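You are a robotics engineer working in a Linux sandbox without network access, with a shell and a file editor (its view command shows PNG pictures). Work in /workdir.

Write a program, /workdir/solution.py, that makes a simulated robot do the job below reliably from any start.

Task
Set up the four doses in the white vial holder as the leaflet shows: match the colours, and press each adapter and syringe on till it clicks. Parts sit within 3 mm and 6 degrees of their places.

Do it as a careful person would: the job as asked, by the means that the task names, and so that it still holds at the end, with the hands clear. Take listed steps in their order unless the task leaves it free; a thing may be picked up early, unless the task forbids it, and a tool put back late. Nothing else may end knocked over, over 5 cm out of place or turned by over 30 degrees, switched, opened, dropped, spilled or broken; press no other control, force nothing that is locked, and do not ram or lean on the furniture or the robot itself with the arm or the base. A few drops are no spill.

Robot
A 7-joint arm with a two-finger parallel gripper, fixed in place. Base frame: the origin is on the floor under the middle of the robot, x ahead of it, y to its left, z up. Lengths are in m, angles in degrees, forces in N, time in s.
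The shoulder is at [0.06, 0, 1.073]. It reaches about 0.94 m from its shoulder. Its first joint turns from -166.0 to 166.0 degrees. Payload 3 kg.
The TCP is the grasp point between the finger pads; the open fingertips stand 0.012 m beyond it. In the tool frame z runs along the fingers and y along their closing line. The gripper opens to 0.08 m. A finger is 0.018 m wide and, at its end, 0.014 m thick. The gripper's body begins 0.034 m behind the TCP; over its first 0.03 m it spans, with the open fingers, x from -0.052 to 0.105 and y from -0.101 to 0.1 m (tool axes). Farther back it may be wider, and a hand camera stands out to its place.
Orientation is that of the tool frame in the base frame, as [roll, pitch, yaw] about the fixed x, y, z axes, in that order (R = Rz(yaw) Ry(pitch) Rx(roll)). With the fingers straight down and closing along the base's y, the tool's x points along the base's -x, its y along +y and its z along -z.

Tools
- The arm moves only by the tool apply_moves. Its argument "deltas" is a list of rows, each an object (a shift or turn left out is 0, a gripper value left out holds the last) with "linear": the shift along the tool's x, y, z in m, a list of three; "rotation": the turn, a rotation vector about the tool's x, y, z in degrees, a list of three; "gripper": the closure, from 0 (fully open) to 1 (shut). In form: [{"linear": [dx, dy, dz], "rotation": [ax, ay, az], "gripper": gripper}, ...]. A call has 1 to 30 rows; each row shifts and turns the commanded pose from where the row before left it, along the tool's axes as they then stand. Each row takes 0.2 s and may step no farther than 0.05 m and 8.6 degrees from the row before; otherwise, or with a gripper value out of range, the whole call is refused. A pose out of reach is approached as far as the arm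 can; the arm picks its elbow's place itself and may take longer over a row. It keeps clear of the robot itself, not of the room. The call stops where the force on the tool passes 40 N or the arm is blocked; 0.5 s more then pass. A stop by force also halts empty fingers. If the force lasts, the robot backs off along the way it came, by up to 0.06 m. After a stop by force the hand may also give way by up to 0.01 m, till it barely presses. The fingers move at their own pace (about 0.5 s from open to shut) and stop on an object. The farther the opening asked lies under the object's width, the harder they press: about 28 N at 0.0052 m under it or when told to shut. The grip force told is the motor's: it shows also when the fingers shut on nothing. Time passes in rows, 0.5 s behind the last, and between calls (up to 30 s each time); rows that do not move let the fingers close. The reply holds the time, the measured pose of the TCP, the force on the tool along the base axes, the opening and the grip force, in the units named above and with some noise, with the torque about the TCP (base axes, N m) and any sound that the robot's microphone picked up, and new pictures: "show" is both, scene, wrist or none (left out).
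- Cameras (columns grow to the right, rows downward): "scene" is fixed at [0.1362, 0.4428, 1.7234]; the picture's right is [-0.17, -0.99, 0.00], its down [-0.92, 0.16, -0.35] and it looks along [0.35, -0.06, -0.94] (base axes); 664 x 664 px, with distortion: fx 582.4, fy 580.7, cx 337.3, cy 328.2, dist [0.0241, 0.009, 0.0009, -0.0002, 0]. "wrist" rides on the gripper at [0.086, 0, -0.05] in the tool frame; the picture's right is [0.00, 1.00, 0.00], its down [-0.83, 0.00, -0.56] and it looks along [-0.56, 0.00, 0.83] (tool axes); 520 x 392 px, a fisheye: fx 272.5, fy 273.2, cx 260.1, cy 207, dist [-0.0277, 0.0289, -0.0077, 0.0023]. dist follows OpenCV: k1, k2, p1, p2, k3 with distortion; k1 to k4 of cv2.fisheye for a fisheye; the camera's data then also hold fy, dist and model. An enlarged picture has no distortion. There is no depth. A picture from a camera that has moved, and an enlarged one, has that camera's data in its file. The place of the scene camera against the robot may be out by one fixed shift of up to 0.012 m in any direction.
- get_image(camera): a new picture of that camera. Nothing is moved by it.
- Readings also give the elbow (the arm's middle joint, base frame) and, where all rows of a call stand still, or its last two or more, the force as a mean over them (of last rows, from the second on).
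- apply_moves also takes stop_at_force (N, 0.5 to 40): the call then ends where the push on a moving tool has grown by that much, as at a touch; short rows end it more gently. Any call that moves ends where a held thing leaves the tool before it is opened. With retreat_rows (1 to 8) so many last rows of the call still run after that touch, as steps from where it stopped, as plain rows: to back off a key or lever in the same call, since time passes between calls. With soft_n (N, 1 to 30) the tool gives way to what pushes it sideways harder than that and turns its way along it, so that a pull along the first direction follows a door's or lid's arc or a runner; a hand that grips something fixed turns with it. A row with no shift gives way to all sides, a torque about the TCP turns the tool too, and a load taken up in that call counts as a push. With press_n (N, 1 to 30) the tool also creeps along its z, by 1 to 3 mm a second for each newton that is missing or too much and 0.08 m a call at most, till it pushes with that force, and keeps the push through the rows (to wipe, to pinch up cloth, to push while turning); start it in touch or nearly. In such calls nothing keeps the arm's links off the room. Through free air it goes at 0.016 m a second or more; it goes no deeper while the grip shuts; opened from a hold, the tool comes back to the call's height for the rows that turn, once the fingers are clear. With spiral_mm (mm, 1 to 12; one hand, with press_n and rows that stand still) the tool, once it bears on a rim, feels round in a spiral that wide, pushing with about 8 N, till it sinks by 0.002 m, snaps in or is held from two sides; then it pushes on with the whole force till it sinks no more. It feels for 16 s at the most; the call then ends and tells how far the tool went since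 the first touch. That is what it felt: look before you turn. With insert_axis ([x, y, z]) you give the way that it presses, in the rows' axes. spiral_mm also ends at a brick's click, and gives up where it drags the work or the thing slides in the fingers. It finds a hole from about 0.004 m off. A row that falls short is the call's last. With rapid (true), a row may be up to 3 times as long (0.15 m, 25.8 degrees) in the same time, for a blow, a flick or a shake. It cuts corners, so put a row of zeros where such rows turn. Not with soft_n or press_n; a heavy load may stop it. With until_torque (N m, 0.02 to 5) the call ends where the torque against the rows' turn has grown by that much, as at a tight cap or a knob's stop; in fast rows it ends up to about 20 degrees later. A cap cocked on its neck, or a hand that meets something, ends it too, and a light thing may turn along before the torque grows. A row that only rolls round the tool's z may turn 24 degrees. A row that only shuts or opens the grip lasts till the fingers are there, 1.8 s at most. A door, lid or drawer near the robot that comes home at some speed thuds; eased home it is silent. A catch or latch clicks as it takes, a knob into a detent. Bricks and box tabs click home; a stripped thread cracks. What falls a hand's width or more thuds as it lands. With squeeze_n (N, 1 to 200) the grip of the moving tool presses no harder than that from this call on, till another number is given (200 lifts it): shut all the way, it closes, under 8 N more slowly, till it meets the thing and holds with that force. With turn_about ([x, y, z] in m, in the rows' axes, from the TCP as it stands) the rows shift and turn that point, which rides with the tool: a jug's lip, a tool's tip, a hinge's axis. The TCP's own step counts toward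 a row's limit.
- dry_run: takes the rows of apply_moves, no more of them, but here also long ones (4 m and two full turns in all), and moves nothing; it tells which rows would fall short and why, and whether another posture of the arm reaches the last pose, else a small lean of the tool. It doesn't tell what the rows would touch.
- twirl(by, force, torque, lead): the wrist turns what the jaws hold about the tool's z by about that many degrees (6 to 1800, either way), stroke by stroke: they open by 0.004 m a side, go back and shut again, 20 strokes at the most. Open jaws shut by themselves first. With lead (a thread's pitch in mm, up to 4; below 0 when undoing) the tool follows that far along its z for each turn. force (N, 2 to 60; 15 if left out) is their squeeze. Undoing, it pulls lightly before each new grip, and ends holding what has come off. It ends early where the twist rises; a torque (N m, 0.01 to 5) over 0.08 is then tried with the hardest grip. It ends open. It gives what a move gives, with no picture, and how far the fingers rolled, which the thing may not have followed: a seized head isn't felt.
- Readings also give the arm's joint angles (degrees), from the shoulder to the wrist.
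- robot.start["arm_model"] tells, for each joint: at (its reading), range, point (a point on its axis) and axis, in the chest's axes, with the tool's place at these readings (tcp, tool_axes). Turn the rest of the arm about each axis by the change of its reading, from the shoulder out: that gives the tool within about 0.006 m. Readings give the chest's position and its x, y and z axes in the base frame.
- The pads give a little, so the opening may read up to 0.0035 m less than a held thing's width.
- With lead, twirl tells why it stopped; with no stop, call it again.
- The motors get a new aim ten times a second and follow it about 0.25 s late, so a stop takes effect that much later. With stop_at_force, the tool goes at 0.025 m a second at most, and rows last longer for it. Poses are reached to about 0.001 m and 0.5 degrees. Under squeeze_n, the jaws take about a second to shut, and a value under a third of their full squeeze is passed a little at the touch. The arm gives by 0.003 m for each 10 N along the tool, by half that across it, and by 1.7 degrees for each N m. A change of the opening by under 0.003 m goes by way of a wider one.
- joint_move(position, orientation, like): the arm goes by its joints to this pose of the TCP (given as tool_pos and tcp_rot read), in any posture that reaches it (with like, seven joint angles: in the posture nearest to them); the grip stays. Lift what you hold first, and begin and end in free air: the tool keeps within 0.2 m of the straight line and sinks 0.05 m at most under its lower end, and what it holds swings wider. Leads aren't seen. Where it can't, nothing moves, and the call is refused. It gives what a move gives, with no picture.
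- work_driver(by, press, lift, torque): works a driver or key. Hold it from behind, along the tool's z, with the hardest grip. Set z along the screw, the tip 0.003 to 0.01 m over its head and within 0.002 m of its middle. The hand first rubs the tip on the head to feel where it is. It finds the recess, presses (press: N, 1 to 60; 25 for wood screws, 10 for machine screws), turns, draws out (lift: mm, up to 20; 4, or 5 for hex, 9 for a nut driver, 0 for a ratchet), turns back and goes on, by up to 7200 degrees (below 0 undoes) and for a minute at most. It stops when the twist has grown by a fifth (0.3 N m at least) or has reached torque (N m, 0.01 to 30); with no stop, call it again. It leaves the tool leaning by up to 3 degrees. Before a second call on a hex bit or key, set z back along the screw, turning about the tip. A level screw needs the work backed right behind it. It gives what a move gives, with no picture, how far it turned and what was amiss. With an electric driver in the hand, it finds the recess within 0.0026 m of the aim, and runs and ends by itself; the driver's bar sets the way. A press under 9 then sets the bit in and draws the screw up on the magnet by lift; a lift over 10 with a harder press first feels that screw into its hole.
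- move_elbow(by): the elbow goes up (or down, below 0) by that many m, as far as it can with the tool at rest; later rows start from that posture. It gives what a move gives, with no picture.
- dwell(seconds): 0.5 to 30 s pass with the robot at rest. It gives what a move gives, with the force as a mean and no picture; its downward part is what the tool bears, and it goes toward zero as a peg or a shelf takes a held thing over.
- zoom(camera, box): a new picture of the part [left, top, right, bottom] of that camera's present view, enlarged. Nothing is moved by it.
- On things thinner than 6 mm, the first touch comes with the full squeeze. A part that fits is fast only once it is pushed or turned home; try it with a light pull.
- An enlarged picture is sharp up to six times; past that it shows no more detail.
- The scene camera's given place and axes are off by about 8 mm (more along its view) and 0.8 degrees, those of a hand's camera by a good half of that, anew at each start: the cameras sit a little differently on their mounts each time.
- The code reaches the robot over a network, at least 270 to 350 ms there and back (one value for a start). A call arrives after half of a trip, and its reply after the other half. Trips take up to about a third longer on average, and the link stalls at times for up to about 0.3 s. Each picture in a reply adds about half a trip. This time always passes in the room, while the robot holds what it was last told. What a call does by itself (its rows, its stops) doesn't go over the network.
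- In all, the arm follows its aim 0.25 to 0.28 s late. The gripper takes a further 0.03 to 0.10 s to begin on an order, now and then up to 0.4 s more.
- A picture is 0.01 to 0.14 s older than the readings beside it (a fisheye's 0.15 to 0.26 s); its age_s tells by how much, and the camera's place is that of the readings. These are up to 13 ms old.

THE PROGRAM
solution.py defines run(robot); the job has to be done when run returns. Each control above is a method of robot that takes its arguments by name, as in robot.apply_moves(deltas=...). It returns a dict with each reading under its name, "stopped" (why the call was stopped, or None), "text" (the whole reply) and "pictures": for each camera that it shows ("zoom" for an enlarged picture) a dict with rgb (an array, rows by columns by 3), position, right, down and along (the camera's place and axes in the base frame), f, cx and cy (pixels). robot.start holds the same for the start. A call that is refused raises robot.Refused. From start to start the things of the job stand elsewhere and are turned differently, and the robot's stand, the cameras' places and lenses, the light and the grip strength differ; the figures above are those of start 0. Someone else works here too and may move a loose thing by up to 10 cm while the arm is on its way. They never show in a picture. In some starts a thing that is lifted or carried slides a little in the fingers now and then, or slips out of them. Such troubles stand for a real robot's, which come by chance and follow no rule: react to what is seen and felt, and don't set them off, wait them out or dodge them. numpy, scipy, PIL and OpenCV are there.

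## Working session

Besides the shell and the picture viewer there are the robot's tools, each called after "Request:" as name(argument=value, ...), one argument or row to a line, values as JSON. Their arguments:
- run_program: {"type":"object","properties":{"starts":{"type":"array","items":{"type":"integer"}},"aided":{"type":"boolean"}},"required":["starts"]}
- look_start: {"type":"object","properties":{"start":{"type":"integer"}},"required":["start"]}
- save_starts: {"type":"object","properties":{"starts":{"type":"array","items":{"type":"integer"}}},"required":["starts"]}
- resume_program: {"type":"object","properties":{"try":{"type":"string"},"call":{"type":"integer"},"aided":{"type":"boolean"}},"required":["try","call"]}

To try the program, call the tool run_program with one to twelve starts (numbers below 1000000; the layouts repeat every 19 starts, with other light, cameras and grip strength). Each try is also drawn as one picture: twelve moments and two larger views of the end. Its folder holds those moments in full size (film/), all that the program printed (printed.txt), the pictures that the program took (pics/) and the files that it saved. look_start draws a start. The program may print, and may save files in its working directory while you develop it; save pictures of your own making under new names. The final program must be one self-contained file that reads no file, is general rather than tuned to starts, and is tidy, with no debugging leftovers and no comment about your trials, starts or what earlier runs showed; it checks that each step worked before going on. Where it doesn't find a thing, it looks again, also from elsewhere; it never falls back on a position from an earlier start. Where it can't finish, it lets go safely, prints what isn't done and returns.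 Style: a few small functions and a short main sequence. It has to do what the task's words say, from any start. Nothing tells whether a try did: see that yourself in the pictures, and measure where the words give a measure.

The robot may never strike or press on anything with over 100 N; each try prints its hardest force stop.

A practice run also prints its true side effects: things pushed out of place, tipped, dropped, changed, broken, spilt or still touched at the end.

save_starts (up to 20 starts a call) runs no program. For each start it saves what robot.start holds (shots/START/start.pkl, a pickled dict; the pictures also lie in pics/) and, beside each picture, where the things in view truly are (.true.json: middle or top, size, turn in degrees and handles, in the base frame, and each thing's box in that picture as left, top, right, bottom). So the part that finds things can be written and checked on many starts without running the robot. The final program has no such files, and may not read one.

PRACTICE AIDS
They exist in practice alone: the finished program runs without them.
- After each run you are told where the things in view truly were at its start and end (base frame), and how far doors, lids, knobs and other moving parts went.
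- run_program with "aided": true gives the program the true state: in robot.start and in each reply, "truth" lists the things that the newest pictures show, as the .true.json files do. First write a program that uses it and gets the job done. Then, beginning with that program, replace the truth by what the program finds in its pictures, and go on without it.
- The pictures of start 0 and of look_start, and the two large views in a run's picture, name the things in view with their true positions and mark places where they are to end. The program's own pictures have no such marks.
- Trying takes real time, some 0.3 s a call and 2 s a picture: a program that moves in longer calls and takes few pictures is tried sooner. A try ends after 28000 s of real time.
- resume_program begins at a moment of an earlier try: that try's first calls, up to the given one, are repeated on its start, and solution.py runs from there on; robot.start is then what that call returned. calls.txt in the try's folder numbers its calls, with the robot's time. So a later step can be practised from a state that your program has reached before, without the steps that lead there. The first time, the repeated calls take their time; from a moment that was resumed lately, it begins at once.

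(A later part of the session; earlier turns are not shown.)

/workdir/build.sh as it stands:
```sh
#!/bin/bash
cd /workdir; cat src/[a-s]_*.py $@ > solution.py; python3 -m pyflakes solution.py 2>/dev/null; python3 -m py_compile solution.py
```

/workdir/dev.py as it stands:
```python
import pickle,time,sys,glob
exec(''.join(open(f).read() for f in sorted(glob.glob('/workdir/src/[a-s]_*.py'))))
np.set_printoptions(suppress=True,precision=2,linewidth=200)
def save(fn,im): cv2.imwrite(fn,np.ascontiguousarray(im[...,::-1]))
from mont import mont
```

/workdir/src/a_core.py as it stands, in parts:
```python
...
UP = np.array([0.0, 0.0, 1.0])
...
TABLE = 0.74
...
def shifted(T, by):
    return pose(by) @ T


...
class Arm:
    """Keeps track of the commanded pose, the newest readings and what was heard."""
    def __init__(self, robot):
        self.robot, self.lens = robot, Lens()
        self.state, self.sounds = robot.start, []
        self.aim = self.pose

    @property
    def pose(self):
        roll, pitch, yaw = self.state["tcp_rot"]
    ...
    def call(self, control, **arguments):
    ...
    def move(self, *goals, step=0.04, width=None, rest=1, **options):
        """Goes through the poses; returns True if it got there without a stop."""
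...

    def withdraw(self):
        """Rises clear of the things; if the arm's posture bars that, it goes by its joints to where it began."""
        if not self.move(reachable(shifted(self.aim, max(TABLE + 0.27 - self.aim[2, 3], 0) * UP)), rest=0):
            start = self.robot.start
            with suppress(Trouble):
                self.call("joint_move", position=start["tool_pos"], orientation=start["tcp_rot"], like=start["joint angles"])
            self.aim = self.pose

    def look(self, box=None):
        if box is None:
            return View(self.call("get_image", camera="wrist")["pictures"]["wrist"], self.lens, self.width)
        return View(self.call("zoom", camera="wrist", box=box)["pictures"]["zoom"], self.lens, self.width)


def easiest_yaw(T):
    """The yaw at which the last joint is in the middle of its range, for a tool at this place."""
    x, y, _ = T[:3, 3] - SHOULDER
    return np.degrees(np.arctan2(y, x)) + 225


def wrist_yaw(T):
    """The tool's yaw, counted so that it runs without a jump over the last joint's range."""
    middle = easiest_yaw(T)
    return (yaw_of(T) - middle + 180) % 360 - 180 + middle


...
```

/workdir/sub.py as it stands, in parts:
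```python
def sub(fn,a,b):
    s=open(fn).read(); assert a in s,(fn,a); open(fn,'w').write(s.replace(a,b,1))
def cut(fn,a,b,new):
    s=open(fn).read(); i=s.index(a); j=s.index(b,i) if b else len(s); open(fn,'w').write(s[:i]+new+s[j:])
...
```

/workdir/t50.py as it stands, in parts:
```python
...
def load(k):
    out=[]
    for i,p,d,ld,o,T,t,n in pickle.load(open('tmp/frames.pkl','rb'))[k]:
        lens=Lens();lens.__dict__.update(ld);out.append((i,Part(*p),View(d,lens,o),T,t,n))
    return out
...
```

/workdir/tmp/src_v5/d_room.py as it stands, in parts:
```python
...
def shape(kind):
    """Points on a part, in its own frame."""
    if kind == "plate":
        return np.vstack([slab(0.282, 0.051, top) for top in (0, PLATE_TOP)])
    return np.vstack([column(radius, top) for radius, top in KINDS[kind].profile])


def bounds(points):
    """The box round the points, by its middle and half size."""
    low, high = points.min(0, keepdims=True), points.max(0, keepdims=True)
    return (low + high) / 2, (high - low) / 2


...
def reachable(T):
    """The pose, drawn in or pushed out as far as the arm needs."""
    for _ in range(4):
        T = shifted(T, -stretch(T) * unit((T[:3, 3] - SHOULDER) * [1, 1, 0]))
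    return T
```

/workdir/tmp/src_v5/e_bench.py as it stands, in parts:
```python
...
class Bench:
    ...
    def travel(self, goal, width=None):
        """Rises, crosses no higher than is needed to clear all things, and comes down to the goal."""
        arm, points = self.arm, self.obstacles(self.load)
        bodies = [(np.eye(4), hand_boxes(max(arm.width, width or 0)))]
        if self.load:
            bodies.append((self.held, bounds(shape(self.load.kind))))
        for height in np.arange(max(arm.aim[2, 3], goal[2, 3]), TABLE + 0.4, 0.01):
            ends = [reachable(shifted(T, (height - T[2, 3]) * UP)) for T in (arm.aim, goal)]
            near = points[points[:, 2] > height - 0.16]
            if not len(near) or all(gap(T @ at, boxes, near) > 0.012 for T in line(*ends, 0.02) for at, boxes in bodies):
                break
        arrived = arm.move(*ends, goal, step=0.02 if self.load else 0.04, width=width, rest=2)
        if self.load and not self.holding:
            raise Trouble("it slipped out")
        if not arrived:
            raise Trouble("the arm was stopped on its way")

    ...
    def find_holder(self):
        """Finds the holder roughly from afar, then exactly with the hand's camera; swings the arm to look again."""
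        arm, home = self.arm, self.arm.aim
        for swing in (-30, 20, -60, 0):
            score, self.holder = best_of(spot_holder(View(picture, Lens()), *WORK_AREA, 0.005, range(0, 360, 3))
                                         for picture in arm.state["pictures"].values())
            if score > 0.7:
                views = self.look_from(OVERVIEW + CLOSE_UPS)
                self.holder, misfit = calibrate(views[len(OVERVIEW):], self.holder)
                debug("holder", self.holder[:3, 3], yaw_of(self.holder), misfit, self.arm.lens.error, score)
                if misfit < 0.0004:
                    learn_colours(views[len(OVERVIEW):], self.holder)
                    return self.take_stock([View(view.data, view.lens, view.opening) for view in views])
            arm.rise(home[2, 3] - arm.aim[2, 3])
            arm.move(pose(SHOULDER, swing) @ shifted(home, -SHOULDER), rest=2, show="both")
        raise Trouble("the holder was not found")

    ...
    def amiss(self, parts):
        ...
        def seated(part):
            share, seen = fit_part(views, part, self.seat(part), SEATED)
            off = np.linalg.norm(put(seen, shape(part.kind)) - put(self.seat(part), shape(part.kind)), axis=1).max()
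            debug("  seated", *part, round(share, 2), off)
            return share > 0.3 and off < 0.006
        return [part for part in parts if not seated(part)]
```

```bash
cd /workdir && cat src/f_work.py src/z_dev.py
```

```text
# ---------------------------------------------------------------- taking and setting parts

def best_hand(bench, part, opening, *choices):
    """The roomiest hand pose in reach and its room, from the first list of choices that gives room enough.

    Where several have room, it is one that needs little leaning and turning.
    """
    boxes, points, easy = hand_boxes(opening), bench.obstacles(part), wrist_yaw(bench.arm.aim)
    points = points[np.linalg.norm((points - choices[0][0][:3, 3])[:, :2], axis=1) < 0.3]

    def merit(T):
        room = gap(T, boxes, points)
        return 5 * min(room, 0.005) + 0.2 * min(room, 0.02) - 4e-4 * tilt_of(T) - 2.5e-5 * abs(wrist_yaw(T) - easy)
    best, most = None, -np.inf
    for poses in choices:
        T = max(filter(in_reach, poses), key=merit, default=None)
        if T is not None and gap(T, boxes, points) > most:
            best, most = T, gap(T, boxes, points)
        if most > ROOM:
            break
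    return best, most


def come_down(arm, grip, opening):
    arm.move(shifted(grip, 0.035 * UP), width=opening, rest=2)
    if not arm.ease(shifted(grip, 0.011 * UP)) or arm.feel(grip, 4):
        raise Trouble("the hand met something on its way down")


def take(bench, part, grip, opening):
    """Comes down to the grip, shuts the fingers and checks what they hold."""
    arm = bench.arm
    come_down(arm, grip, opening)
    arm.move(width=0)
    held = inv(arm.pose) @ bench.places[part]
    squared_by_pads = nudge([0, 0, 0, *np.cross(held[:3, 2], held[:3, 2] * [1, 0, 1])])
    bench.load, bench.held, bench.opening = part, squared_by_pads @ held, opening
    if measure(bench, [np.eye(4)]) < 0.45 or abs((bench.held @ inv(held))[0, 3]) > 0.004:
        let_go(bench)
        raise Trouble("it does not sit right in the fingers")


def lift(bench):
    """Lifts the part clear and checks that it, and nothing more, came up."""
    arm, height = bench.arm, 0.05 if bench.load.kind == "syringe" else 0.01
    arm.rise(height, 0.01, rest=3)
    debug("  weight", arm.state["mean force"])
    if arm.state["grasp_force"] < 5 or not bench.holding:
        let_go(bench)
        raise Trouble("it slipped out")
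    if arm.state["mean force"][2] < -4:
        arm.feel(shifted(arm.aim, -height * UP), 8)
        let_go(bench)
        raise Trouble("something came up with it")
    measure(bench)


def pick(bench, part):
    """Grips a round part that stands upright."""
    arm, spec, place = bench.arm, KINDS[part.kind], bench.places[part]
    grips = [place @ hand((spec.grip + abs(lean) * 7e-5) * UP, yaw, lean)
             for yaw in range(0, 360, spec.turn) for lean in (0, -10, 10, 20, 30, 40)]
    rolled = [grip @ pose(roll=roll) for grip in grips for roll in (-8, 8) if part.kind == "adapter"]
    grip, room = best_hand(bench, part, spec.opening, grips, rolled)
    if room < -CLASH:
        raise Trouble("the hand can't get to it")
    debug("pick", *part, round(yaw_of(inv(bench.holder) @ grip)), round(np.degrees(np.arcsin(grip[2, 0]))), round(np.degrees(np.arcsin(grip[2, 1]))), room)
    bench.travel(shifted(grip, 0.05 * UP), width=0.06)
    share, stands = fit_part([arm.look(WIDE)], part, pose(place[:3, 3], yaw_of(grip)), STANDING)
    debug("  hover", share, (stands - place)[:3, 3], round(tilt_of(stands), 1))
    if share < 0.5:
        raise Trouble("it is no longer where it was seen")
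    bench.places[part] = stands
    take(bench, part, shifted(grip, put(stands, spec.grip * UP) - put(place, spec.grip * UP)), spec.opening)


def measure(bench, slides=SLIDES):
    """Notes where the part now sits in the fingers; returns how well its outline fits there."""
    part, view = bench.load, bench.arm.look(WIDE if bench.load == PLATE else NEAR)
    if not bench.holding:
        raise Trouble("it is not in the fingers")
    best, held, clear = -np.inf, bench.held, KINDS[part.kind].clear
    for slide in slides:
        share, seen = fit_part([view], part, view.tool @ slide @ bench.held, IN_HAND[part.kind], view.tool)
        slid = inv(view.tool) @ seen @ inv(bench.held)
        score = share - 0.008 * tilt_of(slid) - 4 * np.linalg.norm(slid[:3, 3])
        if score > best:
            best, held = score, slid @ bench.held
        if best > clear:
            break
    change = inv(bench.held) @ held
    debug("  held", bench.arm.width, round(best, 2), change[:3, 3], "tilt %.1f" % np.degrees(change[0, 2]), "yaw %.1f" % yaw_of(change), slide[:3, 3])
    if best > clear - 0.2:
        bench.held = held
    return best


def carry(bench, target, depth):
    """Brings the part over the target, turned as suits the hand; returns the target so turned."""
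    goals = [target @ pose(yaw=yaw) @ inv(bench.held) for yaw in range(0, 360, KINDS[bench.load.kind].turn)]
    goal, room = best_hand(bench, bench.load, bench.opening, goals)
    if room < -CLASH:
        raise Trouble("the hand can't get to its place")
    debug("  carry", round(yaw_of(inv(bench.holder) @ goal)), room)
    bench.travel(shifted(goal, (depth + 0.018) * UP))
    return goal @ bench.held


def lower(bench, target, depth, force, aside=0.0):
    """Lines the part up over the target and presses it down; returns how far from the target it ended."""
    arm = bench.arm
    measure(bench)
    goal = target @ inv(bench.held) @ pose((aside, 0, 0))
    arm.sounds.clear()
    if arm.ease(shifted(goal, min(depth + 0.003, (arm.pose - goal)[2, 3]) * UP)):
        debug("  over", (arm.pose - goal)[:2, 3])
        arm.feel(shifted(goal, -0.016 * UP), force)
    measure(bench)
    left = inv(target) @ arm.pose @ bench.held
    debug("  pressed", left[:3, 3], round(tilt_of(left), 1), arm.sounds)
    return left[:3, 3]


def let_go(bench):
    bench.load = None
    bench.arm.move(width=bench.opening)
    bench.arm.rise(0.04)


def set_down(bench, spot):
    """Stands the part gently on the spot."""
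    depth = 0.036 if bench.load.kind == "syringe" else 0
    bench.places[bench.load] = spot = carry(bench, spot, depth)
    lower(bench, spot, depth, 4)
    let_go(bench)


def put_in(bench):
    """Presses the gripped part into its seat, feeling to either side if it does not go in."""
    arm, part, spec = bench.arm, bench.load, KINDS[bench.load.kind]
    seat, place = bench.seat(part), bench.places[part]
    if part.kind in CLICKING and np.linalg.norm((place - seat)[:2, 3]) < 0.004:
        seat = pose(seat[:3, 3], yaw_of(place))
    else:
        lift(bench)
        seat = carry(bench, seat, spec.depth)
    for aside in (0, 0, 0.0015, -0.0015, 0.003, -0.003):
        *across, height = lower(bench, seat, spec.depth, spec.press, aside)
        home = np.hypot(*across) < 0.004 and -0.003 < height < (0.001 if part.kind in CLICKING else 0.002)
        if home or any("snap" in sound for sound in arm.sounds):
            bench.places[part] = seat
            bench.done.add(part)
            return let_go(bench)
        arm.rise(spec.depth + 0.018 - height, 0.005)
    raise Trouble("it would not go in")


def stand_up(bench, part):
    """Takes a lying vial aslant by its cap and raises it so far that it settles on its foot."""
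    def aslant(*ways):
        return [ground @ pose((0.067, 0, 0.021), roll=roll) @ pose(pitch=lean) @ hand(0.006 * UP, yaw)
                for yaw, lean in ways for roll in (0, -12, 12)]
    arm, place = bench.arm, bench.places[part]
    ground = place @ inv(LYING)
    grip, room = best_hand(bench, part, 0.034, aslant((180, 30), (180, 40), (0, 25)), aslant((180, 20), (0, 10), (0, 0)))
    debug("stand up", room, grip is not None and round(np.degrees(np.arcsin(grip[2, 0]))))
    if room < -ROOM:
        raise Trouble("it has fallen where the hand has no room")
    bench.travel(shifted(grip, 0.06 * UP), width=0.06)
    view = arm.look(WIDE)
    share, lies = best_of(fit_part([view], part, ground @ pose((x, -6e-4 * turn, 0), turn) @ LYING, FLAT, ground)
                          for turn in (0, -7, 7) for x in (0, -0.004, 0.004))
    debug("  hover", share, (lies - place)[:3, 3], yaw_of(inv(ground) @ lies @ inv(LYING)))
    if share < 0.4:
        raise Trouble("it is no longer where it was seen")
    come_down(arm, lies @ inv(place) @ grip, 0.034)
    arm.move(width=0)
    settled = lies @ pose((0.021, 0, 0), pitch=-20) @ pose((-0.021, 0, 0))
    bench.load, bench.held, bench.opening = part, inv(arm.pose) @ settled, 0.05
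    carry(bench, ground @ pose((0.035, 0, 0)), 0)
    arm.feel(shifted(arm.aim, -0.025 * UP), 3)
    let_go(bench)


# ---------------------------------------------------------------- the neck plate

def view_plate(bench):
    """Looks at the plate from close by and returns its exact pose."""
    plate = bench.places[PLATE]
    side = -90 if abs(yaw_of(inv(bench.holder) @ plate)) < 90 else 90
    bench.travel(reachable(plate @ pose(yaw=side) @ hand((0.015, 0, 0.2), 0)), width=0.08)
    view = bench.arm.look(WIDE)
    _, plate = spot_plate([view], plate, 0.015, 0.001, range(-4, 5))
    share, plate = fit_part([view], PLATE, plate, FLAT)
    debug("plate", share, plate[:3, 3], yaw_of(plate), (plate - bench.places[PLATE])[:3, 3])
    if share < 0.5:
        raise Trouble("it is no longer where it was seen")
    bench.places[PLATE] = plate
    return plate


def grip_across(bench, plate):
    """The best grip across the middle of a plate at this pose, and its room."""
    spec = KINDS["plate"]
    height = spec.grip if plate[2, 3] < TABLE + 0.05 else 0.011
    grips = [plate @ hand((u, 0, height), yaw) for yaw in (0, 180) for u in (0, -0.008, 0.008)]
    return best_hand(bench, PLATE, spec.opening, grips)


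def parking(bench, plate):
    """A free spot near by at which the plate can be taken across its middle; failing that, on top of the vials."""
    points, box = bench.obstacles(PLATE), bounds(shape("plate"))
    now = put(inv(bench.holder), plate[:3, 3])[1]
    spots = [bench.holder @ pose((u, now + v, 0)) for u in (-0.062, 0, 0.062) for v in np.arange(-0.05, 0.051, 0.005)]
    rooms = np.array([min(gap(spot, box, points), grip_across(bench, spot)[1], 0.012) for spot in spots])
    best = np.argmax(rooms - 0.03 * np.linalg.norm(np.array(spots)[:, :3, 3] - plate[:3, 3], axis=1))
    debug("  parking", put(inv(bench.holder), spots[best][:3, 3]), rooms[best])
    return spots[best] if rooms[best] > ROOM + 0.0015 else bench.holder @ pose((WELLS[1], 0, KINDS["plate"].rests[2]))


def park_plate(bench, plate):
    """Lifts the plate by two of its holes and lays it where its sides are free."""
    def by_holes(*middles):
        return [plate @ hand((u, 0, 0.0055), yaw, lean) @ pose((0, 0, -0.012))
                for u in middles for yaw in (90, 270) for lean in (0, 5, 10, -5, -10)]
    grip, room = best_hand(bench, PLATE, 0.048, by_holes(0), by_holes(-0.062, 0.062))
    if room < 0:
        raise Trouble("there is no room to take it")
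    debug("  along", room, round(yaw_of(inv(bench.holder) @ grip)), round(tilt_of(grip)), put(inv(plate), grip[:3, 3]))
    bench.travel(shifted(grip, 0.035 * UP), width=0.048)
    take(bench, PLATE, grip, 0.048)
    lift(bench)
    set_down(bench, parking(bench, plate))


def pick_plate(bench):
    """Grips the plate across its middle, after moving it if the hand has no room for that."""
    for _ in range(3):
        plate = view_plate(bench)
        grip, room = grip_across(bench, plate)
        debug("  across", room)
        if room > ROOM:
            bench.travel(shifted(grip, 0.035 * UP), width=KINDS["plate"].opening)
            return take(bench, PLATE, grip, KINDS["plate"].opening)
        park_plate(bench, plate)
    raise Trouble("there is no room to take it")


# ---------------------------------------------------------------- the job

def name(part):
    return "the neck plate" if part == PLATE else f"the {part.kind} of dose {part.colour + 1}"


def free_hand(bench):
    """Stands what the hand holds back where it came from, or else right where it is, and lifts the hand."""
    arm = bench.arm
    try:
        if bench.holding:
            set_down(bench, bench.places[bench.load])
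    except Trouble:
        if bench.holding:
            arm.feel(shifted(arm.aim, (TABLE - arm.aim[2, 3]) * UP), 4, 0.005)
            let_go(bench)
    bench.load = None
    arm.rise(0.04)
    arm.withdraw()


def set_part(bench, part):
    """Puts one part into its seat; after any trouble it looks the table over, each time from elsewhere."""
    for aside in (None, (0, 0), (0.04, -0.03), (-0.04, -0.04), (0, -0.07), (0.02, 0)):
        try:
            if aside:
                bench.take_stock(bench.look_from(OVERVIEW, aside=aside))
            if part in bench.places and tilt_of(bench.places[part]) > 45:
                stand_up(bench, part)
                bench.take_stock(bench.look_from(OVERVIEW))
            if part not in bench.places or tilt_of(bench.places[part]) > 45:
                raise Trouble("it was not found standing")
            pick_plate(bench) if part == PLATE else pick(bench, part)
            return put_in(bench)
        except Trouble as trouble:
            print(f"Trouble with {name(part)}: {trouble}.")
            debug("TROUBLE", *part, trouble)
            free_hand(bench)
    raise Trouble(f"{name(part)} could not be set")


def set_all(bench, kind):
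    """Sets the parts of one kind, looks them over, and finds and sets again any that do not show in their seats."""
    parts = [part for part in PARTS if part.kind == kind]
    for part in parts:
        set_part(bench, part)
    again = bench.amiss(parts)
    if again:
        print("Setting again:", ", ".join(map(name, again)))
        debug("NOTE amiss", again)
        bench.done.difference_update(again)
        bench.take_stock(bench.look_from(OVERVIEW))
    for part in again:
        set_part(bench, part)


def run(robot):
    bench = Bench(Arm(robot))
    try:
        bench.find_holder()
        for kind in KINDS:
            set_all(bench, kind)
        print("All four doses are set up.")
    except Trouble as trouble:
        print(f"Stopped: {trouble}. Not done:", ", ".join(name(part) for part in PARTS if part not in bench.done))
    bench.arm.withdraw()


import pickle, time
np.set_printoptions(suppress=True, precision=1, linewidth=200)
LOG = []
NOTES = open("notes.txt", "w")


def debug(*things):
    def show(t):
        if isinstance(t, np.ndarray):
            return str((t * 1000).round(1))
        return "%.4f" % t if isinstance(t, (float, np.floating)) else str(t)
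    print("[%d]" % len(LOG), *map(show, things), file=NOTES, flush=True)


plain_call, plain_move, plain_run = Arm.call, Arm.move, run


def logged_call(self, control, **arguments):
    reply = plain_call(self, control, **arguments)
    LOG.append(dict(control=control, arguments=arguments, aim=self.aim, reply=dict(reply)))
    if reply.get("stopped") and ("stop_at_force" not in arguments or "leaves" in str(reply["stopped"])):
        debug("STOP", reply["stopped"])
    if "heard" in reply and reply["heard"] != "snap":
        debug("HEARD", reply["heard"])
    return reply


def logged_move(self, *goals, **options):
    done = plain_move(self, *goals, **options)
    LOG[-1]["after"] = self.aim
    return done


def run(robot):
    Arm.call, Arm.move = logged_call, logged_move
    try:
        plain_run(robot)
    finally:
        pickle.dump(LOG, open("log.pkl", "wb"))
```

```bash
cd /workdir && cat t56.py t31.py rep.py sub.py && ls runs | tail -15 && python t56.py runs/033_*
```

```text
import pickle,sys,numpy as np
np.set_printoptions(suppress=True,precision=0,linewidth=200)
def swivel(r):
    S=np.array([0.06,0,1.073]);from scipy.spatial.transform import Rotation as R
    z=R.from_euler('xyz',r['tcp_rot'],degrees=True).as_matrix()[:,2]
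    W=np.array(r['tool_pos'])-0.21*z-S;W/=np.linalg.norm(W)
    e=np.array(r['elbow'])-S;e-=W*(e@W);u=np.array([0,0,1.])-W*W[2]
    return np.degrees(np.arctan2(np.cross(u,e)@W,u@e))
for run in sys.argv[1:]:
    L=pickle.load(open(run+'/log.pkl','rb'))
    R=[(i,l['reply']) for i,l in enumerate(L,1) if 'joint angles' in l['reply']]
    J=np.array([r['joint angles'] for i,r in R]);s=np.array([swivel(r) for i,r in R])
    print(run[5:],'j1',J[:,0].min(),J[:,0].max(),'j3',J[:,2].min(),J[:,2].max(),'j7',J[:,6].min(),J[:,6].max(),'ez',min(r['elbow'][2] for i,r in R),'sw',s[::25])
from dev import *
L=pickle.load(open(sys.argv[1]+'/log.pkl','rb'))
for i in range(int(sys.argv[2])-1,min(len(L),int(sys.argv[3]))):
    l=L[i];r=l['reply']
    if 'tool_pos' in r:
        print(i+1,len(l['arguments'].get('deltas',[])),l['arguments'].get('stop_at_force',''),'aim',(l.get('after',l['aim'])[:3,3]*1000).round(1),'pos',np.array(r['tool_pos'])*1000,r['tcp_rot'][:2],'F',r['force'],r['grip_width'],r['grasp_force'],(r['stopped'] or '')[:60],r.get('heard',''))
"""report on runs: final truth against seats, disturbances, notable notes"""
from dev import *
import re,os
COL=['blue','red','green','yellow']
def name(p): return 'neck plate' if p==PLATE else {'vial':'%s band vial','adapter':'%s vial adapter','syringe':'%s band syringe'}[p.kind]%COL[p.colour]
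Z={'vial':0.781,'plate':0.799,'adapter':0.824,'syringe':0.897}
for run in sys.argv[1:]:
    L=pickle.load(open(run+'/log.pkl','rb'));notes=open(run+'/notes.txt').read()
    m=re.search(r'holder \[(.*?)\] (\S+)',notes)
    H=pose(np.array(m[1].split(),float)/1000,float(m[2])) if m else np.eye(4)
    last={};ev=[]
    for i,l in enumerate(L,1):
        r=l['reply']
        if 'tool_pos' in r: tcp=np.array(r['tool_pos']);w=r['grip_width']
        for t in r.get('truth',[]):
            n=t['name'];c=np.array(t['centre'])
            if n in last and np.linalg.norm(c-last[n][0])>0.004:
                far=np.linalg.norm(c[:2]-tcp[:2])>0.04
                if far: ev.append('   [%d] %s moved %s tilt %s (last seen %d)'%(i,n,((c-last[n][0])*1000).round(),t.get('tilt'),last[n][2]))
            last[n]=(c,t,i)
    bad=[];worst=[0,0]
    if last:
      for p in PARTS:
        c,t,_=last.get(name(p),(np.zeros(3),{},0))
        s=put(H,(0 if p==PLATE else WELLS[p.colour],0,0));s[2]=Z[p.kind]
        e=np.linalg.norm(c-s)*1000;worst=[max(worst[0],round(e,1)),max(worst[1],t.get('tilt',0))]
        if e>2.5 or t.get('tilt',0)>4: bad.append('%s %.0fmm %sdeg'%(name(p),e,t.get('tilt')))
    tm=[l['reply']['time'] for l in L if 'time' in l['reply']][-1]
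    print(os.path.basename(run),'OK' if last and not bad else 'unaided' if not last else 'BAD %s'%bad[:3],'worst',worst,'calls',len(L),'t',tm)
    for e in ev[:6]: print(e)
    shown=0
    for ln in notes.splitlines():
        k=re.search(r'held (\S+) (\S+) \[(.*?)\] tilt (\S+)',ln)
        big=k and (abs(np.array(k[3].split(),float)).max()>3.5 or abs(float(k[4]))>5.5 or float(k[2])<0.55)
        if re.search('TROUBLE|STOP|HEARD|NOTE',ln) or big:
            shown+=1
            if shown<=14: print('  ',ln[:170])
    extra=notes.count('pressed')-13
    if extra>0: print('   extra presses',extra)
def sub(fn,a,b):
    s=open(fn).read(); assert a in s,(fn,a); open(fn,'w').write(s.replace(a,b,1))
def cut(fn,a,b,new):
    s=open(fn).read(); i=s.index(a); j=s.index(b,i) if b else len(s); open(fn,'w').write(s[:i]+new+s[j:])
A,B,C,D,E,F=['src/%s.py'%n for n in ('a_core','b_sight','c_parts','d_room','e_bench','f_work')]
032_start12
032_start17
032_start3
033_start67
033_start68
033_start69
033_start70
033_start71
033_start72
033_start73
033_start74
033_start75
033_start76
033_start77
033_start78
033_start67 j1 -1.5 61.2 j3 -3.5 55.0 j7 -169.7 87.4 ez 1.1505 sw [-0. 14. 14. 10. 11.  2. 43. 10.  2. -0.]
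033_start68 j1 29.3 164.0 j3 -104.9 30.6 j7 -160.2 89.5 ez 1.1043 sw [ -1.  14.   9.  18. -11. -13. -21.  75.  61.]
033_start69 j1 25.7 79.8 j3 -15.1 25.7 j7 -147.1 90.0 ez 1.086 sw [-0.  8.  8.  9. 18.  5. 11. 10. 12.  9. -0.]
033_start70 j1 -2.8 55.3 j3 -8.1 50.8 j7 -116.4 95.6 ez 1.2579 sw [-3.  9.  4. 12.  5.  6. 10.  9.  0. -2.  1. -2.]
033_start71 j1 7.2 56.9 j3 6.3 40.6 j7 -107.8 110.5 ez 1.1227 sw [ 2. 21. 17. 15. 21. 24. 19. 12.  9. 10.]
033_start72 j1 17.2 89.6 j3 -39.4 40.7 j7 -179.9 85.7 ez 1.284 sw [ 8. -4. -5.  1.  4.  4.  6. -0. -0. -1.]
033_start73 j1 48.7 95.8 j3 -43.7 15.6 j7 -112.8 91.1 ez 1.2239 sw [  1.   3.   1.  -3.   0.   0.  -1. -15. -10.  -3.]
033_start74 j1 37.3 155.4 j3 -121.7 18.2 j7 -101.4 85.9 ez 1.2565 sw [  1.   4.   1. -12.  -8.  -4.  -9.  39.  35.  30.]
033_start75 j1 29.1 73.0 j3 -20.9 22.1 j7 -122.1 85.5 ez 1.1798 sw [-1.  7.  5.  6.  4. -0. -1. -7. -5.]
033_start76 j1 21.7 97.5 j3 -54.1 24.4 j7 -116.2 79.6 ez 1.1123 sw [ -0.   9.  13. -12. -10.  -5. -12. -14. -13. -14.]
033_start77 j1 23.9 63.7 j3 5.4 39.1 j7 -150.1 100.7 ez 1.0981 sw [ 5. 27. 23.  7. 16. 12. 10. 14. 12. 10.]
033_start78 j1 0.8 79.0 j3 -29.8 50.2 j7 -162.2 84.5 ez 1.2547 sw [ 6.  4.  3.  2.  2.  7.  3. 11.  4.  1.]
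```

```bash
cd /workdir && cat > t62.py <<'EOF'
import pickle,sys,numpy as np
from t56 import swivel
EOF
python - <<'EOF'
import pickle,sys,numpy as np
np.set_printoptions(suppress=True,precision=0,linewidth=200)
from scipy.spatial.transform import Rotation as R
def swivel(r):
    S=np.array([0.06,0,1.073])
    z=R.from_euler('xyz',r['tcp_rot'],degrees=True).as_matrix()[:,2]
    W=np.array(r['tool_pos'])-0.21*z-S;W/=np.linalg.norm(W)
    e=np.array(r['elbow'])-S;e-=W*(e@W);u=np.array([0,0,1.])-W*W[2]
    return np.degrees(np.arctan2(np.cross(u,e)@W,u@e))
for run in ['033_start68','033_start74']:
    L=pickle.load(open('runs/'+run+'/log.pkl','rb'))
    print(run)
    last=None
    for i,l in enumerate(L,1):
        r=l['reply']
        if 'joint angles' in r:
            J=np.array(r['joint angles'])
            if last is None or abs(J-last)[:6].max()>14:
                print(i,J,'sw %.0f'%swivel(r),np.array(r['tool_pos'])*1000,np.array(r['tcp_rot']),r['elbow'][2],r['grip_width'], 'REACH' if 'out of reach' in r['text'] else '')
                last=J
EOF
```

```text
033_start68
1 [ 49.  -2.   7. 124.   3.  73.  10.] sw -1 [ 314.  399. 1040.] [-180.  -15. -135.] 1.3917 0.0796 
5 [38. 29. -1. 77. -2. 94. -8.] sw -0 [ 569.  370. 1061.] [-180.  -20. -135.] 1.31 0.0796 
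7 [ 46.  20.   5.  92. -22.  84. -49.] sw 2 [ 504.  422. 1061.] [-180.  -25.  -75.] 1.3422 0.0796 
9 [ 50.  15.   5. 101.  -2.  64.  10.] sw 2 [ 427.  513. 1059.] [ 180.    0. -135.] 1.3569 0.0796 
11 [60. 30.  8. 79. 10. 78. 60.] sw 4 [ 298.  640. 1041.] [ 180.  -15. -175.] 1.3052 0.0796 
13 [ 58.  10.  15. 109.   7.  80.  25.] sw 3 [ 201.  513. 1039.] [ 180.  -20. -135.] 1.3698 0.0796 
15 [ 56.  17.   2. 121.  -1.  42.  89.] sw 0 [364. 492. 913.] [-180.    0.  150.] 1.3464 0.0796 
17 [ 45.  20.  12. 116.  14.  58.  43.] sw 4 [336. 478. 911.] [ 180.  -20. -175.] 1.3454 0.0796 
19 [ 44.  14.  10. 126. -11.  25.  19.] sw 3 [407. 491. 941.] [ 180.   15. -135.] 1.3604 0.0796 
21 [ 41.  21.  15. 113. -13.  66. -11.] sw 6 [379. 434. 910.] [ 180.  -20. -105.] 1.3401 0.0796 
23 [ 29.  15.  22. 123.  -8.  43. -68.] sw 6 [414. 442. 930.] [-180.    0.  -55.] 1.3599 0.0796 
25 [ 63.  65.  13.  50. -11.  56. -12.] sw 17 [345. 775. 860.] [-180.   10.  -95.] 1.1338 0.0601 
36 [ 36.  28.  27. 121.  -8.  29. -59.] sw 13 [321. 536. 850.] [-180.   10.  -55.] 1.3155 0.0195 
45 [ 57.  23.  26. 126. -17.  35. -29.] sw 11 [118. 554. 858.] [180.   0. -55.] 1.3364 0.0602 
56 [ 39.  26.  19. 121. -15.  36. -56.] sw 10 [365. 492. 851.] [-180.   -0.  -56.] 1.3243 0.0193 
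65 [ 44.  16.  25. 135. -13.  31. -46.] sw 8 [238. 479. 859.] [180.  -0. -55.] 1.3576 0.0602 
96 [ 42.  22.   4. 125.  -2.  33.  72.] sw 2 [452. 406. 849.] [180.  -0. 156.] 1.3341 0.0194 
105 [ 51.  -8.  15. 140.  -8.  41.  51.] sw -2 [ 273.  442. 1009.] [-180.   10. -160.] 1.398 0.0801 
107 [ 53. -13.  -3. 146.   5.  38. -24.] sw 1 [ 358.  357. 1009.] [ 180.   10. -110.] 1.3982 0.0801 
109 [ 56.  26.  -3. 103.   2.  52.   5.] sw -2 [451. 520. 941.] [ 180.    0. -133.] 1.3195 0.0801 
111 [  34.   46.   21.   98.  -23.   40. -160.] sw 18 [462. 531. 791.] [-180.   -0.   47.] 1.2387 0.0478 
123 [  37.   54.   20.   84.  -23.   46. -159.] sw 20 [484. 570. 772.] [180.   0.  45.] 1.1915 0.0428 
130 [57. 33. -5. 91.  3. 56.  6.] sw -3 [473. 558. 940.] [ 180.    0. -135.] 1.2919 0.0797 
132 [ 66.  51. -16.  86.  18.  45.  86.] sw -15 [490. 561. 789.] [180.  -0. 136.] 1.211 0.0658 
142 [ 75.  26. -20. 123.  15.  34.  89.] sw -10 [391. 464. 840.] [180.   0. 135.] 1.3231 0.0504 
151 [ 81.  -8. -14. 139. -14.  43.  56.] sw 2 [ 272.  445. 1010.] [-180.   10. -160.] 1.399 0.0795 
153 [ 84. -16. -35. 146. -10.  39. -13.] sw 10 [ 357.  359. 1011.] [ 180.   10. -110.] 1.3962 0.0795 
155 [ 90.  49. -22.  85.  21.  50.   6.] sw -18 [273. 680. 825.] [-180.   -0. -125.] 1.2222 0.0599 
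166 [ 90.  27. -26. 117.  19.  40.  -4.] sw -14 [320. 534. 868.] [ 179.   -0. -125.] 1.3163 0.0138 
175 [ 84.  22. -27. 135.  22.  27.  -6.] sw -12 [351. 413. 825.] [ 180.   -0. -135.] 1.3393 0.0597 
186 [ 87.  26. -29. 120.  19.  40.   1.] sw -14 [366. 494. 868.] [-180.   -0. -136.] 1.3272 0.0139 
195 [103.  39. -32. 108.  31.  42.  77.] sw -23 [250. 597. 824.] [-180.   -0.  155.] 1.2745 0.0603 
206 [ 93.  28. -41. 123.  29.  39.  58.] sw -20 [407. 448. 867.] [180.  -0. 155.] 1.3216 0.014 
215 [ 86.  14. -42. 151.  29.  21.  33.] sw -12 [390. 261. 824.] [180.   0. 165.] 1.3625 0.0604 
221 [ 76.  23. -29. 147.  44.  16.  21.] sw -17 [390. 261. 776.] [180.   0. 165.] 1.3354 0.03 
226 [ 89.  27. -43. 124.  29.  38.  42.] sw -20 [451. 407. 869.] [180.   1. 165.] 1.3272 0.014 
235 [109. -10. -42. 139. -21.  44.  61.] sw 8 [ 273.  443. 1008.] [ 180.   10. -160.] 1.3962 0.0797 
237 [110. -26. -60. 145. -29.  42.   1.] sw 24 [ 358.  358. 1009.] [ 180.   10. -110.] 1.3763 0.0797 
239 [ 164.  -69. -104.   90.  -68.   77.  -65.] sw 67 [619. 399. 906.] [-180.    0.  -47.] 1.1663 0.0598 
250 [164. -71. -90. 102. -71.  87. -48.] sw 74 [488. 460. 970.] [180.   0. -47.] 1.1751 0.0102 REACH
261 [163. -71. -90.  84. -70.  92. -64.] sw 75 [ 620.  399. 1011.] [180.   0. -48.] 1.1765 0.0282 
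265 [142. -53. -75. 127. -41.  89.  44.] sw 54 [ 322.  352. 1038.] [ 180.  -15. -135.] 1.2816 0.0798 
269 [162. -56. -97.  81. -50. 108.  17.] sw 57 [ 575.  324. 1060.] [ 180.  -20. -135.] 1.242 0.0798 
274 [155. -61. -75. 126. -45.  92.  57.] sw 63 [ 258.  400. 1041.] [-180.  -15. -135.] 1.2465 0.0798 
276 [136. -66. -71. 122. -47. 107.  40.] sw 69 [ 386.  271. 1060.] [ 180.  -20. -135.] 1.2226 0.0798 
278 [164. -58. -92.  87. -49. 108.  26.] sw 61 [ 514.  372. 1059.] [-180.  -20. -135.] 1.2368 0.0798 
283 [143. -57. -71. 133. -42.  90.  52.] sw 58 [ 268.  351. 1039.] [-180.  -15. -135.] 1.2631 0.0798 
285 [126. -63. -69. 127. -46. 105.  34.] sw 65 [ 394.  224. 1060.] [ 180.  -20. -135.] 1.242 0.0798 
287 [155. -59. -88.  93. -50. 108.  25.] sw 62 [ 521.  324. 1060.] [ 180.  -20. -135.] 1.2403 0.0798 
289 [162. -58. -83. 104. -66. 112. -20.] sw 61 [ 458.  372. 1060.] [-180.  -25.  -75.] 1.2481 0.0798 
291 [160. -59. -81. 112. -58.  86.  48.] sw 63 [ 380.  464. 1059.] [ 180.    0. -135.] 1.2492 0.0798 
293 [164. -35. -93. 111. -35.  72.  46.] sw 38 [ 357.  487. 1059.] [ 180.   -2. -143.] 1.3285 0.0798 REACH
296 [147. -38. -81. 122. -31.  83.  37.] sw 40 [ 330.  388. 1042.] [-180.  -15. -135.] 1.3292 0.0798 
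300 [164. -61. -92.  80. -54. 112.  21.] sw 63 [ 564.  340. 1060.] [-180.  -20. -135.] 1.2235 0.0798 REACH
033_start74
1 [ 53. -19.  -1. 142.   2.  72.   7.] sw 1 [ 284.  299. 1040.] [ 180.  -15. -135.] 1.4005 0.08 
5 [ 42.  13. -12. 101.  -2.  86. -14.] sw -3 [ 539.  271. 1059.] [-180.  -20. -135.] 1.361 0.08 
7 [ 47.   4.  -2. 115. -22.  76. -52.] sw 0 [ 476.  321. 1060.] [-180.  -25.  -75.] 1.3829 0.08 
9 [ 49.  -2.   2. 122.   0.  59.   6.] sw 0 [ 397.  413. 1060.] [ 180.    0. -135.] 1.3933 0.08 
11 [ 62.  11.   3. 108.  13.  69.  54.] sw -1 [ 270.  539. 1040.] [ 180.  -15. -175.] 1.3683 0.08 
13 [ 63.  -8.   8. 130.  10.  76.  22.] sw -1 [ 171.  412. 1040.] [-180.  -20. -135.] 1.3965 0.08 
15 [ 46.   3.   9. 142.  -1.  35.  86.] sw 1 [334. 391. 910.] [180.   0. 150.] 1.3843 0.08 
17 [ 42.   5.  11. 137.  17.  53.  35.] sw 0 [306. 378. 910.] [ 180.  -20. -175.] 1.3801 0.08 
19 [ 41.  -0.  10. 146.  -4.  20.  10.] sw 1 [376. 391. 941.] [ 180.   15. -135.] 1.3873 0.08 
21 [ 41.   6.  11. 134. -10.  58. -16.] sw 1 [348. 335. 910.] [ 180.  -20. -105.] 1.3788 0.08 
23 [ 37.  -0.   9. 142.   0.  38. -78.] sw -0 [384. 343. 931.] [-180.    0.  -55.] 1.3897 0.08 
25 [ 58.  22.  12. 125.  -8.  34. -48.] sw 6 [242. 531. 859.] [-180.    0.  -55.] 1.3375 0.0598 
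36 [ 52.  13.  10. 140.  -4.  27. -60.] sw 2 [286. 430. 850.] [180.   0. -55.] 1.3632 0.0191 
51 [ 66.  21.  15. 138. -14.  23. -32.] sw 7 [122. 488. 809.] [180.  -0. -55.] 1.3413 0.0365 
56 [ 50.  11.   5. 143.  -3.  26. -67.] sw 2 [330. 387. 850.] [180.  -0. -56.] 1.3705 0.0194 
65 [ 63.  32.   8. 107.  -7.  42. -50.] sw 5 [274. 602. 858.] [180.  -0. -55.] 1.2986 0.0603 
76 [ 42.  10.   5. 144.  -3.  25. -75.] sw 1 [374. 343. 850.] [-180.   -0.  -55.] 1.37 0.0192 
85 [ 60.  12.  13. 140.  -6.  28. -47.] sw 3 [200. 469. 860.] [-180.    0.  -55.] 1.3636 0.0605 
96 [ 48.  11.  -7. 144.   3.  25.  63.] sw -1 [417. 301. 849.] [180.   0. 155.] 1.3643 0.0191 
105 [ 61. -28.   3. 159.  -8.  42.  49.] sw -2 [ 240.  337. 1010.] [ 180.   10. -160.] 1.3898 0.08 
107 [ 66. -36. -26. 162. -15.  42. -16.] sw 15 [ 325.  252. 1009.] [ 180.   10. -110.] 1.3722 0.08 
109 [ 74.  14. -23. 122.   8.  45.  -2.] sw -6 [418. 441. 941.] [ 180.    0. -133.] 1.3609 0.08 
111 [ 68.  37. -18. 110.  17.  45.  -7.] sw -12 [429. 453. 792.] [ 180.  -10. -133.] 1.2788 0.0477 
121 [ 76.  16. -20. 136.  12.  39.   1.] sw -7 [331. 388. 840.] [ 180.  -10. -135.] 1.3519 0.0428 
130 [ 74. -11. -19. 141.  -5.  49.  14.] sw 4 [ 319.  376. 1005.] [ 180.    0. -135.] 1.3982 0.0798 
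132 [ 84.  13. -28. 143.  14.  26. -90.] sw -7 [336. 382. 850.] [-180.    0.  -45.] 1.3655 0.0655 
151 [ 62. -28.   2. 158.  -9.  43.  50.] sw -1 [ 239.  338. 1010.] [-180.   10. -160.] 1.3904 0.0797 
153 [ 68. -36. -28. 162. -17.  43. -16.] sw 17 [ 325.  254. 1010.] [ 180.   10. -110.] 1.3719 0.0797 
155 [ 73.   6. -16. 159.   6.  16.  -4.] sw -2 [278. 314. 825.] [ 180.   -0. -125.] 1.3787 0.0597 
166 [ 81.  11. -18. 141.   7.  28.   2.] sw -3 [285. 431. 868.] [ 180.    1. -125.] 1.3676 0.0136 
175 [ 71.   2. -23. 166.   5.  13. -12.] sw -1 [294. 253. 824.] [ 180.    0. -125.] 1.3852 0.0598 
179 [ 70.  10. -17. 164.  22.   8. -24.] sw -5 [292. 252. 794.] [ 180.   -0. -125.] 1.3747 0.0297 
186 [ 80.   9. -24. 144.   8.  28.  -6.] sw -4 [330. 387. 870.] [ 180.    1. -126.] 1.3763 0.0139 
195 [ 84.  -2. -24. 170.  -3.  11.   8.] sw 1 [212. 279. 824.] [ 180.    0. -125.] 1.3915 0.0599 
198 [ 84.   5. -19. 169.  14.   7.  -3.] sw -2 [212. 278. 802.] [ 180.   -0. -125.] 1.3815 0.0301 
201 [ 71.  12.  -3. 167.  27.   1. -13.] sw -4 [212. 279. 774.] [-180.   -0. -125.] 1.3675 0.0301 
206 [ 82.   9. -33. 145.  12.  27. -16.] sw -6 [373. 345. 867.] [ 180.    1. -125.] 1.3759 0.0142 
215 [ 98.  10. -24. 153.  14.  18.   6.] sw -5 [192. 391. 825.] [ 180.   -0. -125.] 1.3707 0.0601 
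226 [ 86.  11. -44. 144.  17.  28. -67.] sw -9 [417. 298. 868.] [-180.    1.  -85.] 1.3706 0.0142 
235 [ 73. -28.  -9. 158. -17.  44.  56.] sw 4 [ 240.  338. 1009.] [-180.   10. -160.] 1.3902 0.0798 
237 [ 76. -39. -37. 162. -26.  45.  -8.] sw 22 [ 324.  253. 1008.] [-180.   10. -110.] 1.3609 0.0798 
239 [ 153.  -34. -120.  119.  -40.   50.  -84.] sw 32 [557. 291. 906.] [180.  -0. -40.] 1.3137 0.0599 
250 [146. -20. -84. 137. -26.  48. -56.] sw 21 [286. 430. 969.] [-180.    1.  -43.] 1.3755 0.0102 
259 [122. -35. -98. 138. -50.  49. -80.] sw 37 [490. 206. 905.] [180.   0. -39.] 1.3245 0.06 
270 [135. -24. -80. 139. -31.  49. -58.] sw 25 [330. 388. 968.] [-180.    0.  -44.] 1.3634 0.0105 
279 [ 137.  -36. -108.  128.  -46.   50.  -81.] sw 35 [526. 250. 905.] [-180.    0.  -39.] 1.3177 0.0601 
290 [127. -27. -79. 140. -34.  51. -64.] sw 27 [375. 344. 970.] [180.   1. -44.] 1.3619 0.0103 
299 [106. -37. -88. 147. -53.  49. -80.] sw 38 [453. 164. 905.] [180.  -0. -40.] 1.3322 0.0602 
310 [120. -30. -80. 139. -37.  53. -70.] sw 30 [418. 298. 969.] [-180.    0.  -43.] 1.3569 0.0102 
319 [ 85. -30. -22. 158. -25.  46.  62.] sw 11 [ 239.  336. 1010.] [ 180.   10. -160.] 1.3858 0.0801 
321 [ 86. -45. -48. 161. -37.  50.  -1.] sw 33 [ 324.  251. 1010.] [ 180.   10. -110.] 1.3358 0.0801 
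```

```bash
cd /workdir && cat > src/y_exp.py <<'EOF'


def run(robot):
    arm = Arm(robot)
    def show(tag):
        s = arm.state
        print(tag, s["time"], s["joint angles"], s["tool_pos"], s["tcp_rot"], s["elbow"], s.get("stopped"))
    show("start")
    r = arm.call("move_elbow", by=0.2)
    print(r["text"])
    show("elbow")
    r = arm.call("move_elbow", by=0.2)
    show("elbow2")
    T = arm.aim
    J = list(arm.state["joint angles"])
    like = [J[0] + J[2], J[1], 0, J[3], 0, J[5], J[6]]
    r = arm.call("joint_move", position=robot.start["tool_pos"], orientation=robot.start["tcp_rot"], like=like)
    print(r["text"])
    show("joint")
EOF
./build.sh src/y_exp.py; head -5 runs/033_start68/calls.txt; sed -n 236,240p runs/033_start68/calls.txt
```

```text
1 8.7 s apply_moves
2 9.0 s get_image
3 11.9 s apply_moves
4 12.3 s get_image
5 15.2 s apply_moves
236 478.3 s zoom
237 481.4 s apply_moves
238 481.8 s zoom
239 491.4 s apply_moves
240 491.7 s zoom
```

Request:
resume_program(
  try="033_start68",
  call=237,
)

```text
start 68: the program ran to its end; ended at 478 s after 3 calls; force stops 0; side effects: none; picture: runs/034_start68/film.png
truly, at the start (base frame, m): neck plate middle [0.463, 0.535, 0.746], turned -43.0 degrees; blue band vial middle [0.345, 0.773, 0.775], turned -1.0 degrees; red band vial middle [0.12, 0.555, 0.775], turned 93.0 degrees; green band vial middle [0.238, 0.48, 0.775], turned -51.0 degrees; yellow band vial middle [0.094, 0.475, 0.775], turned -179.0 degrees; blue vial adapter middle [0.275, 0.677, 0.757], turned 34.0 degrees; blue band syringe middle [0.619, 0.401, 0.811], turned -47.0 degrees; red vial adapter middle [0.351, 0.414, 0.757], turned -93.0 degrees; red band syringe middle [0.539, 0.325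, 0.811], turned -47.0 degrees; green vial adapter middle [0.251, 0.6, 0.757], turned -75.0 degrees; green band syringe middle [0.58, 0.363, 0.811], turned -47.0 degrees; yellow vial adapter middle [0.391, 0.261, 0.757], turned -55.0 degrees; yellow band syringe middle [0.497, 0.286, 0.811], turned -47.0 degrees; syringe stand middle [0.558, 0.344, 0.76], turned -47.0 degrees
truly, at the end (base frame, m): neck plate middle [0.387, 0.472, 0.799], turned -45.0 degrees; blue band vial middle [0.321, 0.537, 0.781], turned 39.0 degrees; red band vial middle [0.364, 0.493, 0.781], turned 93.0 degrees; green band vial middle [0.408, 0.449, 0.781], turned -52.0 degrees; yellow band vial middle [0.452, 0.405, 0.781], turned 30.0 degrees; blue vial adapter middle [0.321, 0.537, 0.824], turned 33.0 degrees; blue band syringe middle [0.619, 0.401, 0.811], turned -47.0 degrees; red vial adapter middle [0.365, 0.493, 0.824], turned -94.0 degrees; red band syringe middle [0.539, 0.325, 0.811], turned -47.0 degrees; green vial adapter middle [0.408, 0.449, 0.824], turned -76.0 degrees; green band syringe middle [0.58, 0.363, 0.811], turned -47.0 degrees; yellow vial adapter middle [0.452, 0.405, 0.824], turned -55.0 degrees; yellow band syringe middle [0.497, 0.286, 0.811], turned -47.0 degrees; syringe stand middle [0.558, 0.344, 0.76], turned -47.0 degrees
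truly, parts that move: left spill locker door turns from 0 (shut) to 105 (open) degrees: 0 at the start, 0 to 0 on the way, 0 at the end; brown ward carton back top flap turns from 90 (shut) to 0 (open) degrees: 0 at the start, 0 to 0 on the way, 0 at the end
start 473.2 [111.7, -27.8, -62.4, 144.7, -31.7, 43.2, 2.7] [0.3573, 0.3583, 1.0094] [-179.9, 10.1, -110.2] [0.1706, -0.0783, 1.37] None
time: 475.0
tool_pos: [0.3576, 0.358, 1.0094]
tcp_rot: [-179.9, 10.1, -110.2]
force: [0.2, 0.0, 0.5]
moment: [-0.03, 0.02, 0.0]
grip_width: 0.0797
grasp_force: 0.1
joint angles: [83.6, -16.1, -34.6, 146.1, -9.2, 38.0, -13.7]
elbow: [0.1017, -0.0293, 1.3948]
out of reach, approached as far as the arm can: row 1
chest position: [0.0003, -0.0001, 1.073]
chest axes: [[1.0, 0.0, 0.0], [0.0, 1.0, 0.0], [0.0, 0.0, 1.0]]
elbow 475.0 [83.6, -16.1, -34.6, 146.1, -9.2, 38.0, -13.7] [0.3576, 0.358, 1.0094] [-179.9, 10.1, -110.2] [0.1017, -0.0293, 1.3948] None
elbow2 476.2 [83.7, -16.2, -34.6, 146.2, -9.2, 38.0, -13.6] [0.3576, 0.358, 1.0094] [-179.9, 10.1, -110.2] [0.1017, -0.0293, 1.3948] None
time: 478.1
tool_pos: [0.357, 0.3582, 1.0094]
tcp_rot: [-179.9, 10.1, -110.2]
force: [-0.2, 0.4, -1.1]
moment: [-0.04, -0.05, 0.04]
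grip_width: 0.0797
grasp_force: 0.0
joint angles: [54.6, -13.5, -5.0, 146.3, 3.7, 37.6, -22.9]
elbow: [0.07, 0.001, 1.3991]
chest position: [0.0003, -0.0001, 1.073]
chest axes: [[1.0, 0.0, 0.0], [0.0, 1.0, 0.0], [0.0, 0.0, 1.0]]
joint 478.1 [54.6, -13.5, -5.0, 146.3, 3.7, 37.6, -22.9] [0.357, 0.3582, 1.0094] [-179.9, 10.1, -110.2] [0.07, 0.001, 1.3991] None
```

```bash
cd /workdir && cp -r src tmp/src_v6 && cat > e18.py <<'EOF'
from sub import *
cut(A,'    def withdraw(self):','    def look(self, box=None):','''    def swing(self, goal):
        """Goes to the goal by the joints, in the posture with the elbow upright."""
        towards, now = easiest_yaw(goal) - 225, self.state["joint angles"]
        with suppress(Trouble):
            self.call("joint_move", position=goal[:3, 3].tolist(),
                      orientation=Rotation.from_matrix(goal[:3, :3]).as_euler("xyz", degrees=True).tolist(),
                      like=[towards, 0, 0, now[3], 0, now[5], towards + 180 - wrist_yaw(goal)])
        self.aim = self.pose

    def unwind(self):
        """High over the table, rights the elbow if it has wandered aside, so that the arm keeps its reach."""
        if abs(self.state["joint angles"][2]) > 15 and self.aim[2, 3] > TABLE + 0.25:
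            self.swing(self.aim)

    def withdraw(self):
        """Rises clear of the things; if the arm's posture bars that, it goes by its joints to where it began."""
        if not self.move(reachable(shifted(self.aim, max(TABLE + 0.3 - self.aim[2, 3], 0) * UP)), rest=0):
            self.swing(self.home)

''')
sub(A,'''        self.aim = self.pose

    @property
    def pose''','''        self.aim = self.home = self.pose

    @property
    def pose''')
sub(E,'''        if self.load:
            bodies.append((self.held, bounds(shape(self.load.kind))))
''','''        if self.load:
            bodies.append((self.held, bounds(shape(self.load.kind))))
        else:
            arm.unwind()
''')
sub(E,'arm, home = self.arm, self.arm.aim\n','arm, home = self.arm, self.arm.home\n')
sub(E,'return share > 0.3 and off < 0.006','return share > 0.25 and off < (0.004 if part.kind == "adapter" else 0.006)')
EOF
python e18.py && ./build.sh src/z_dev.py && python -c "import solution"
```

```text
(no output)
```

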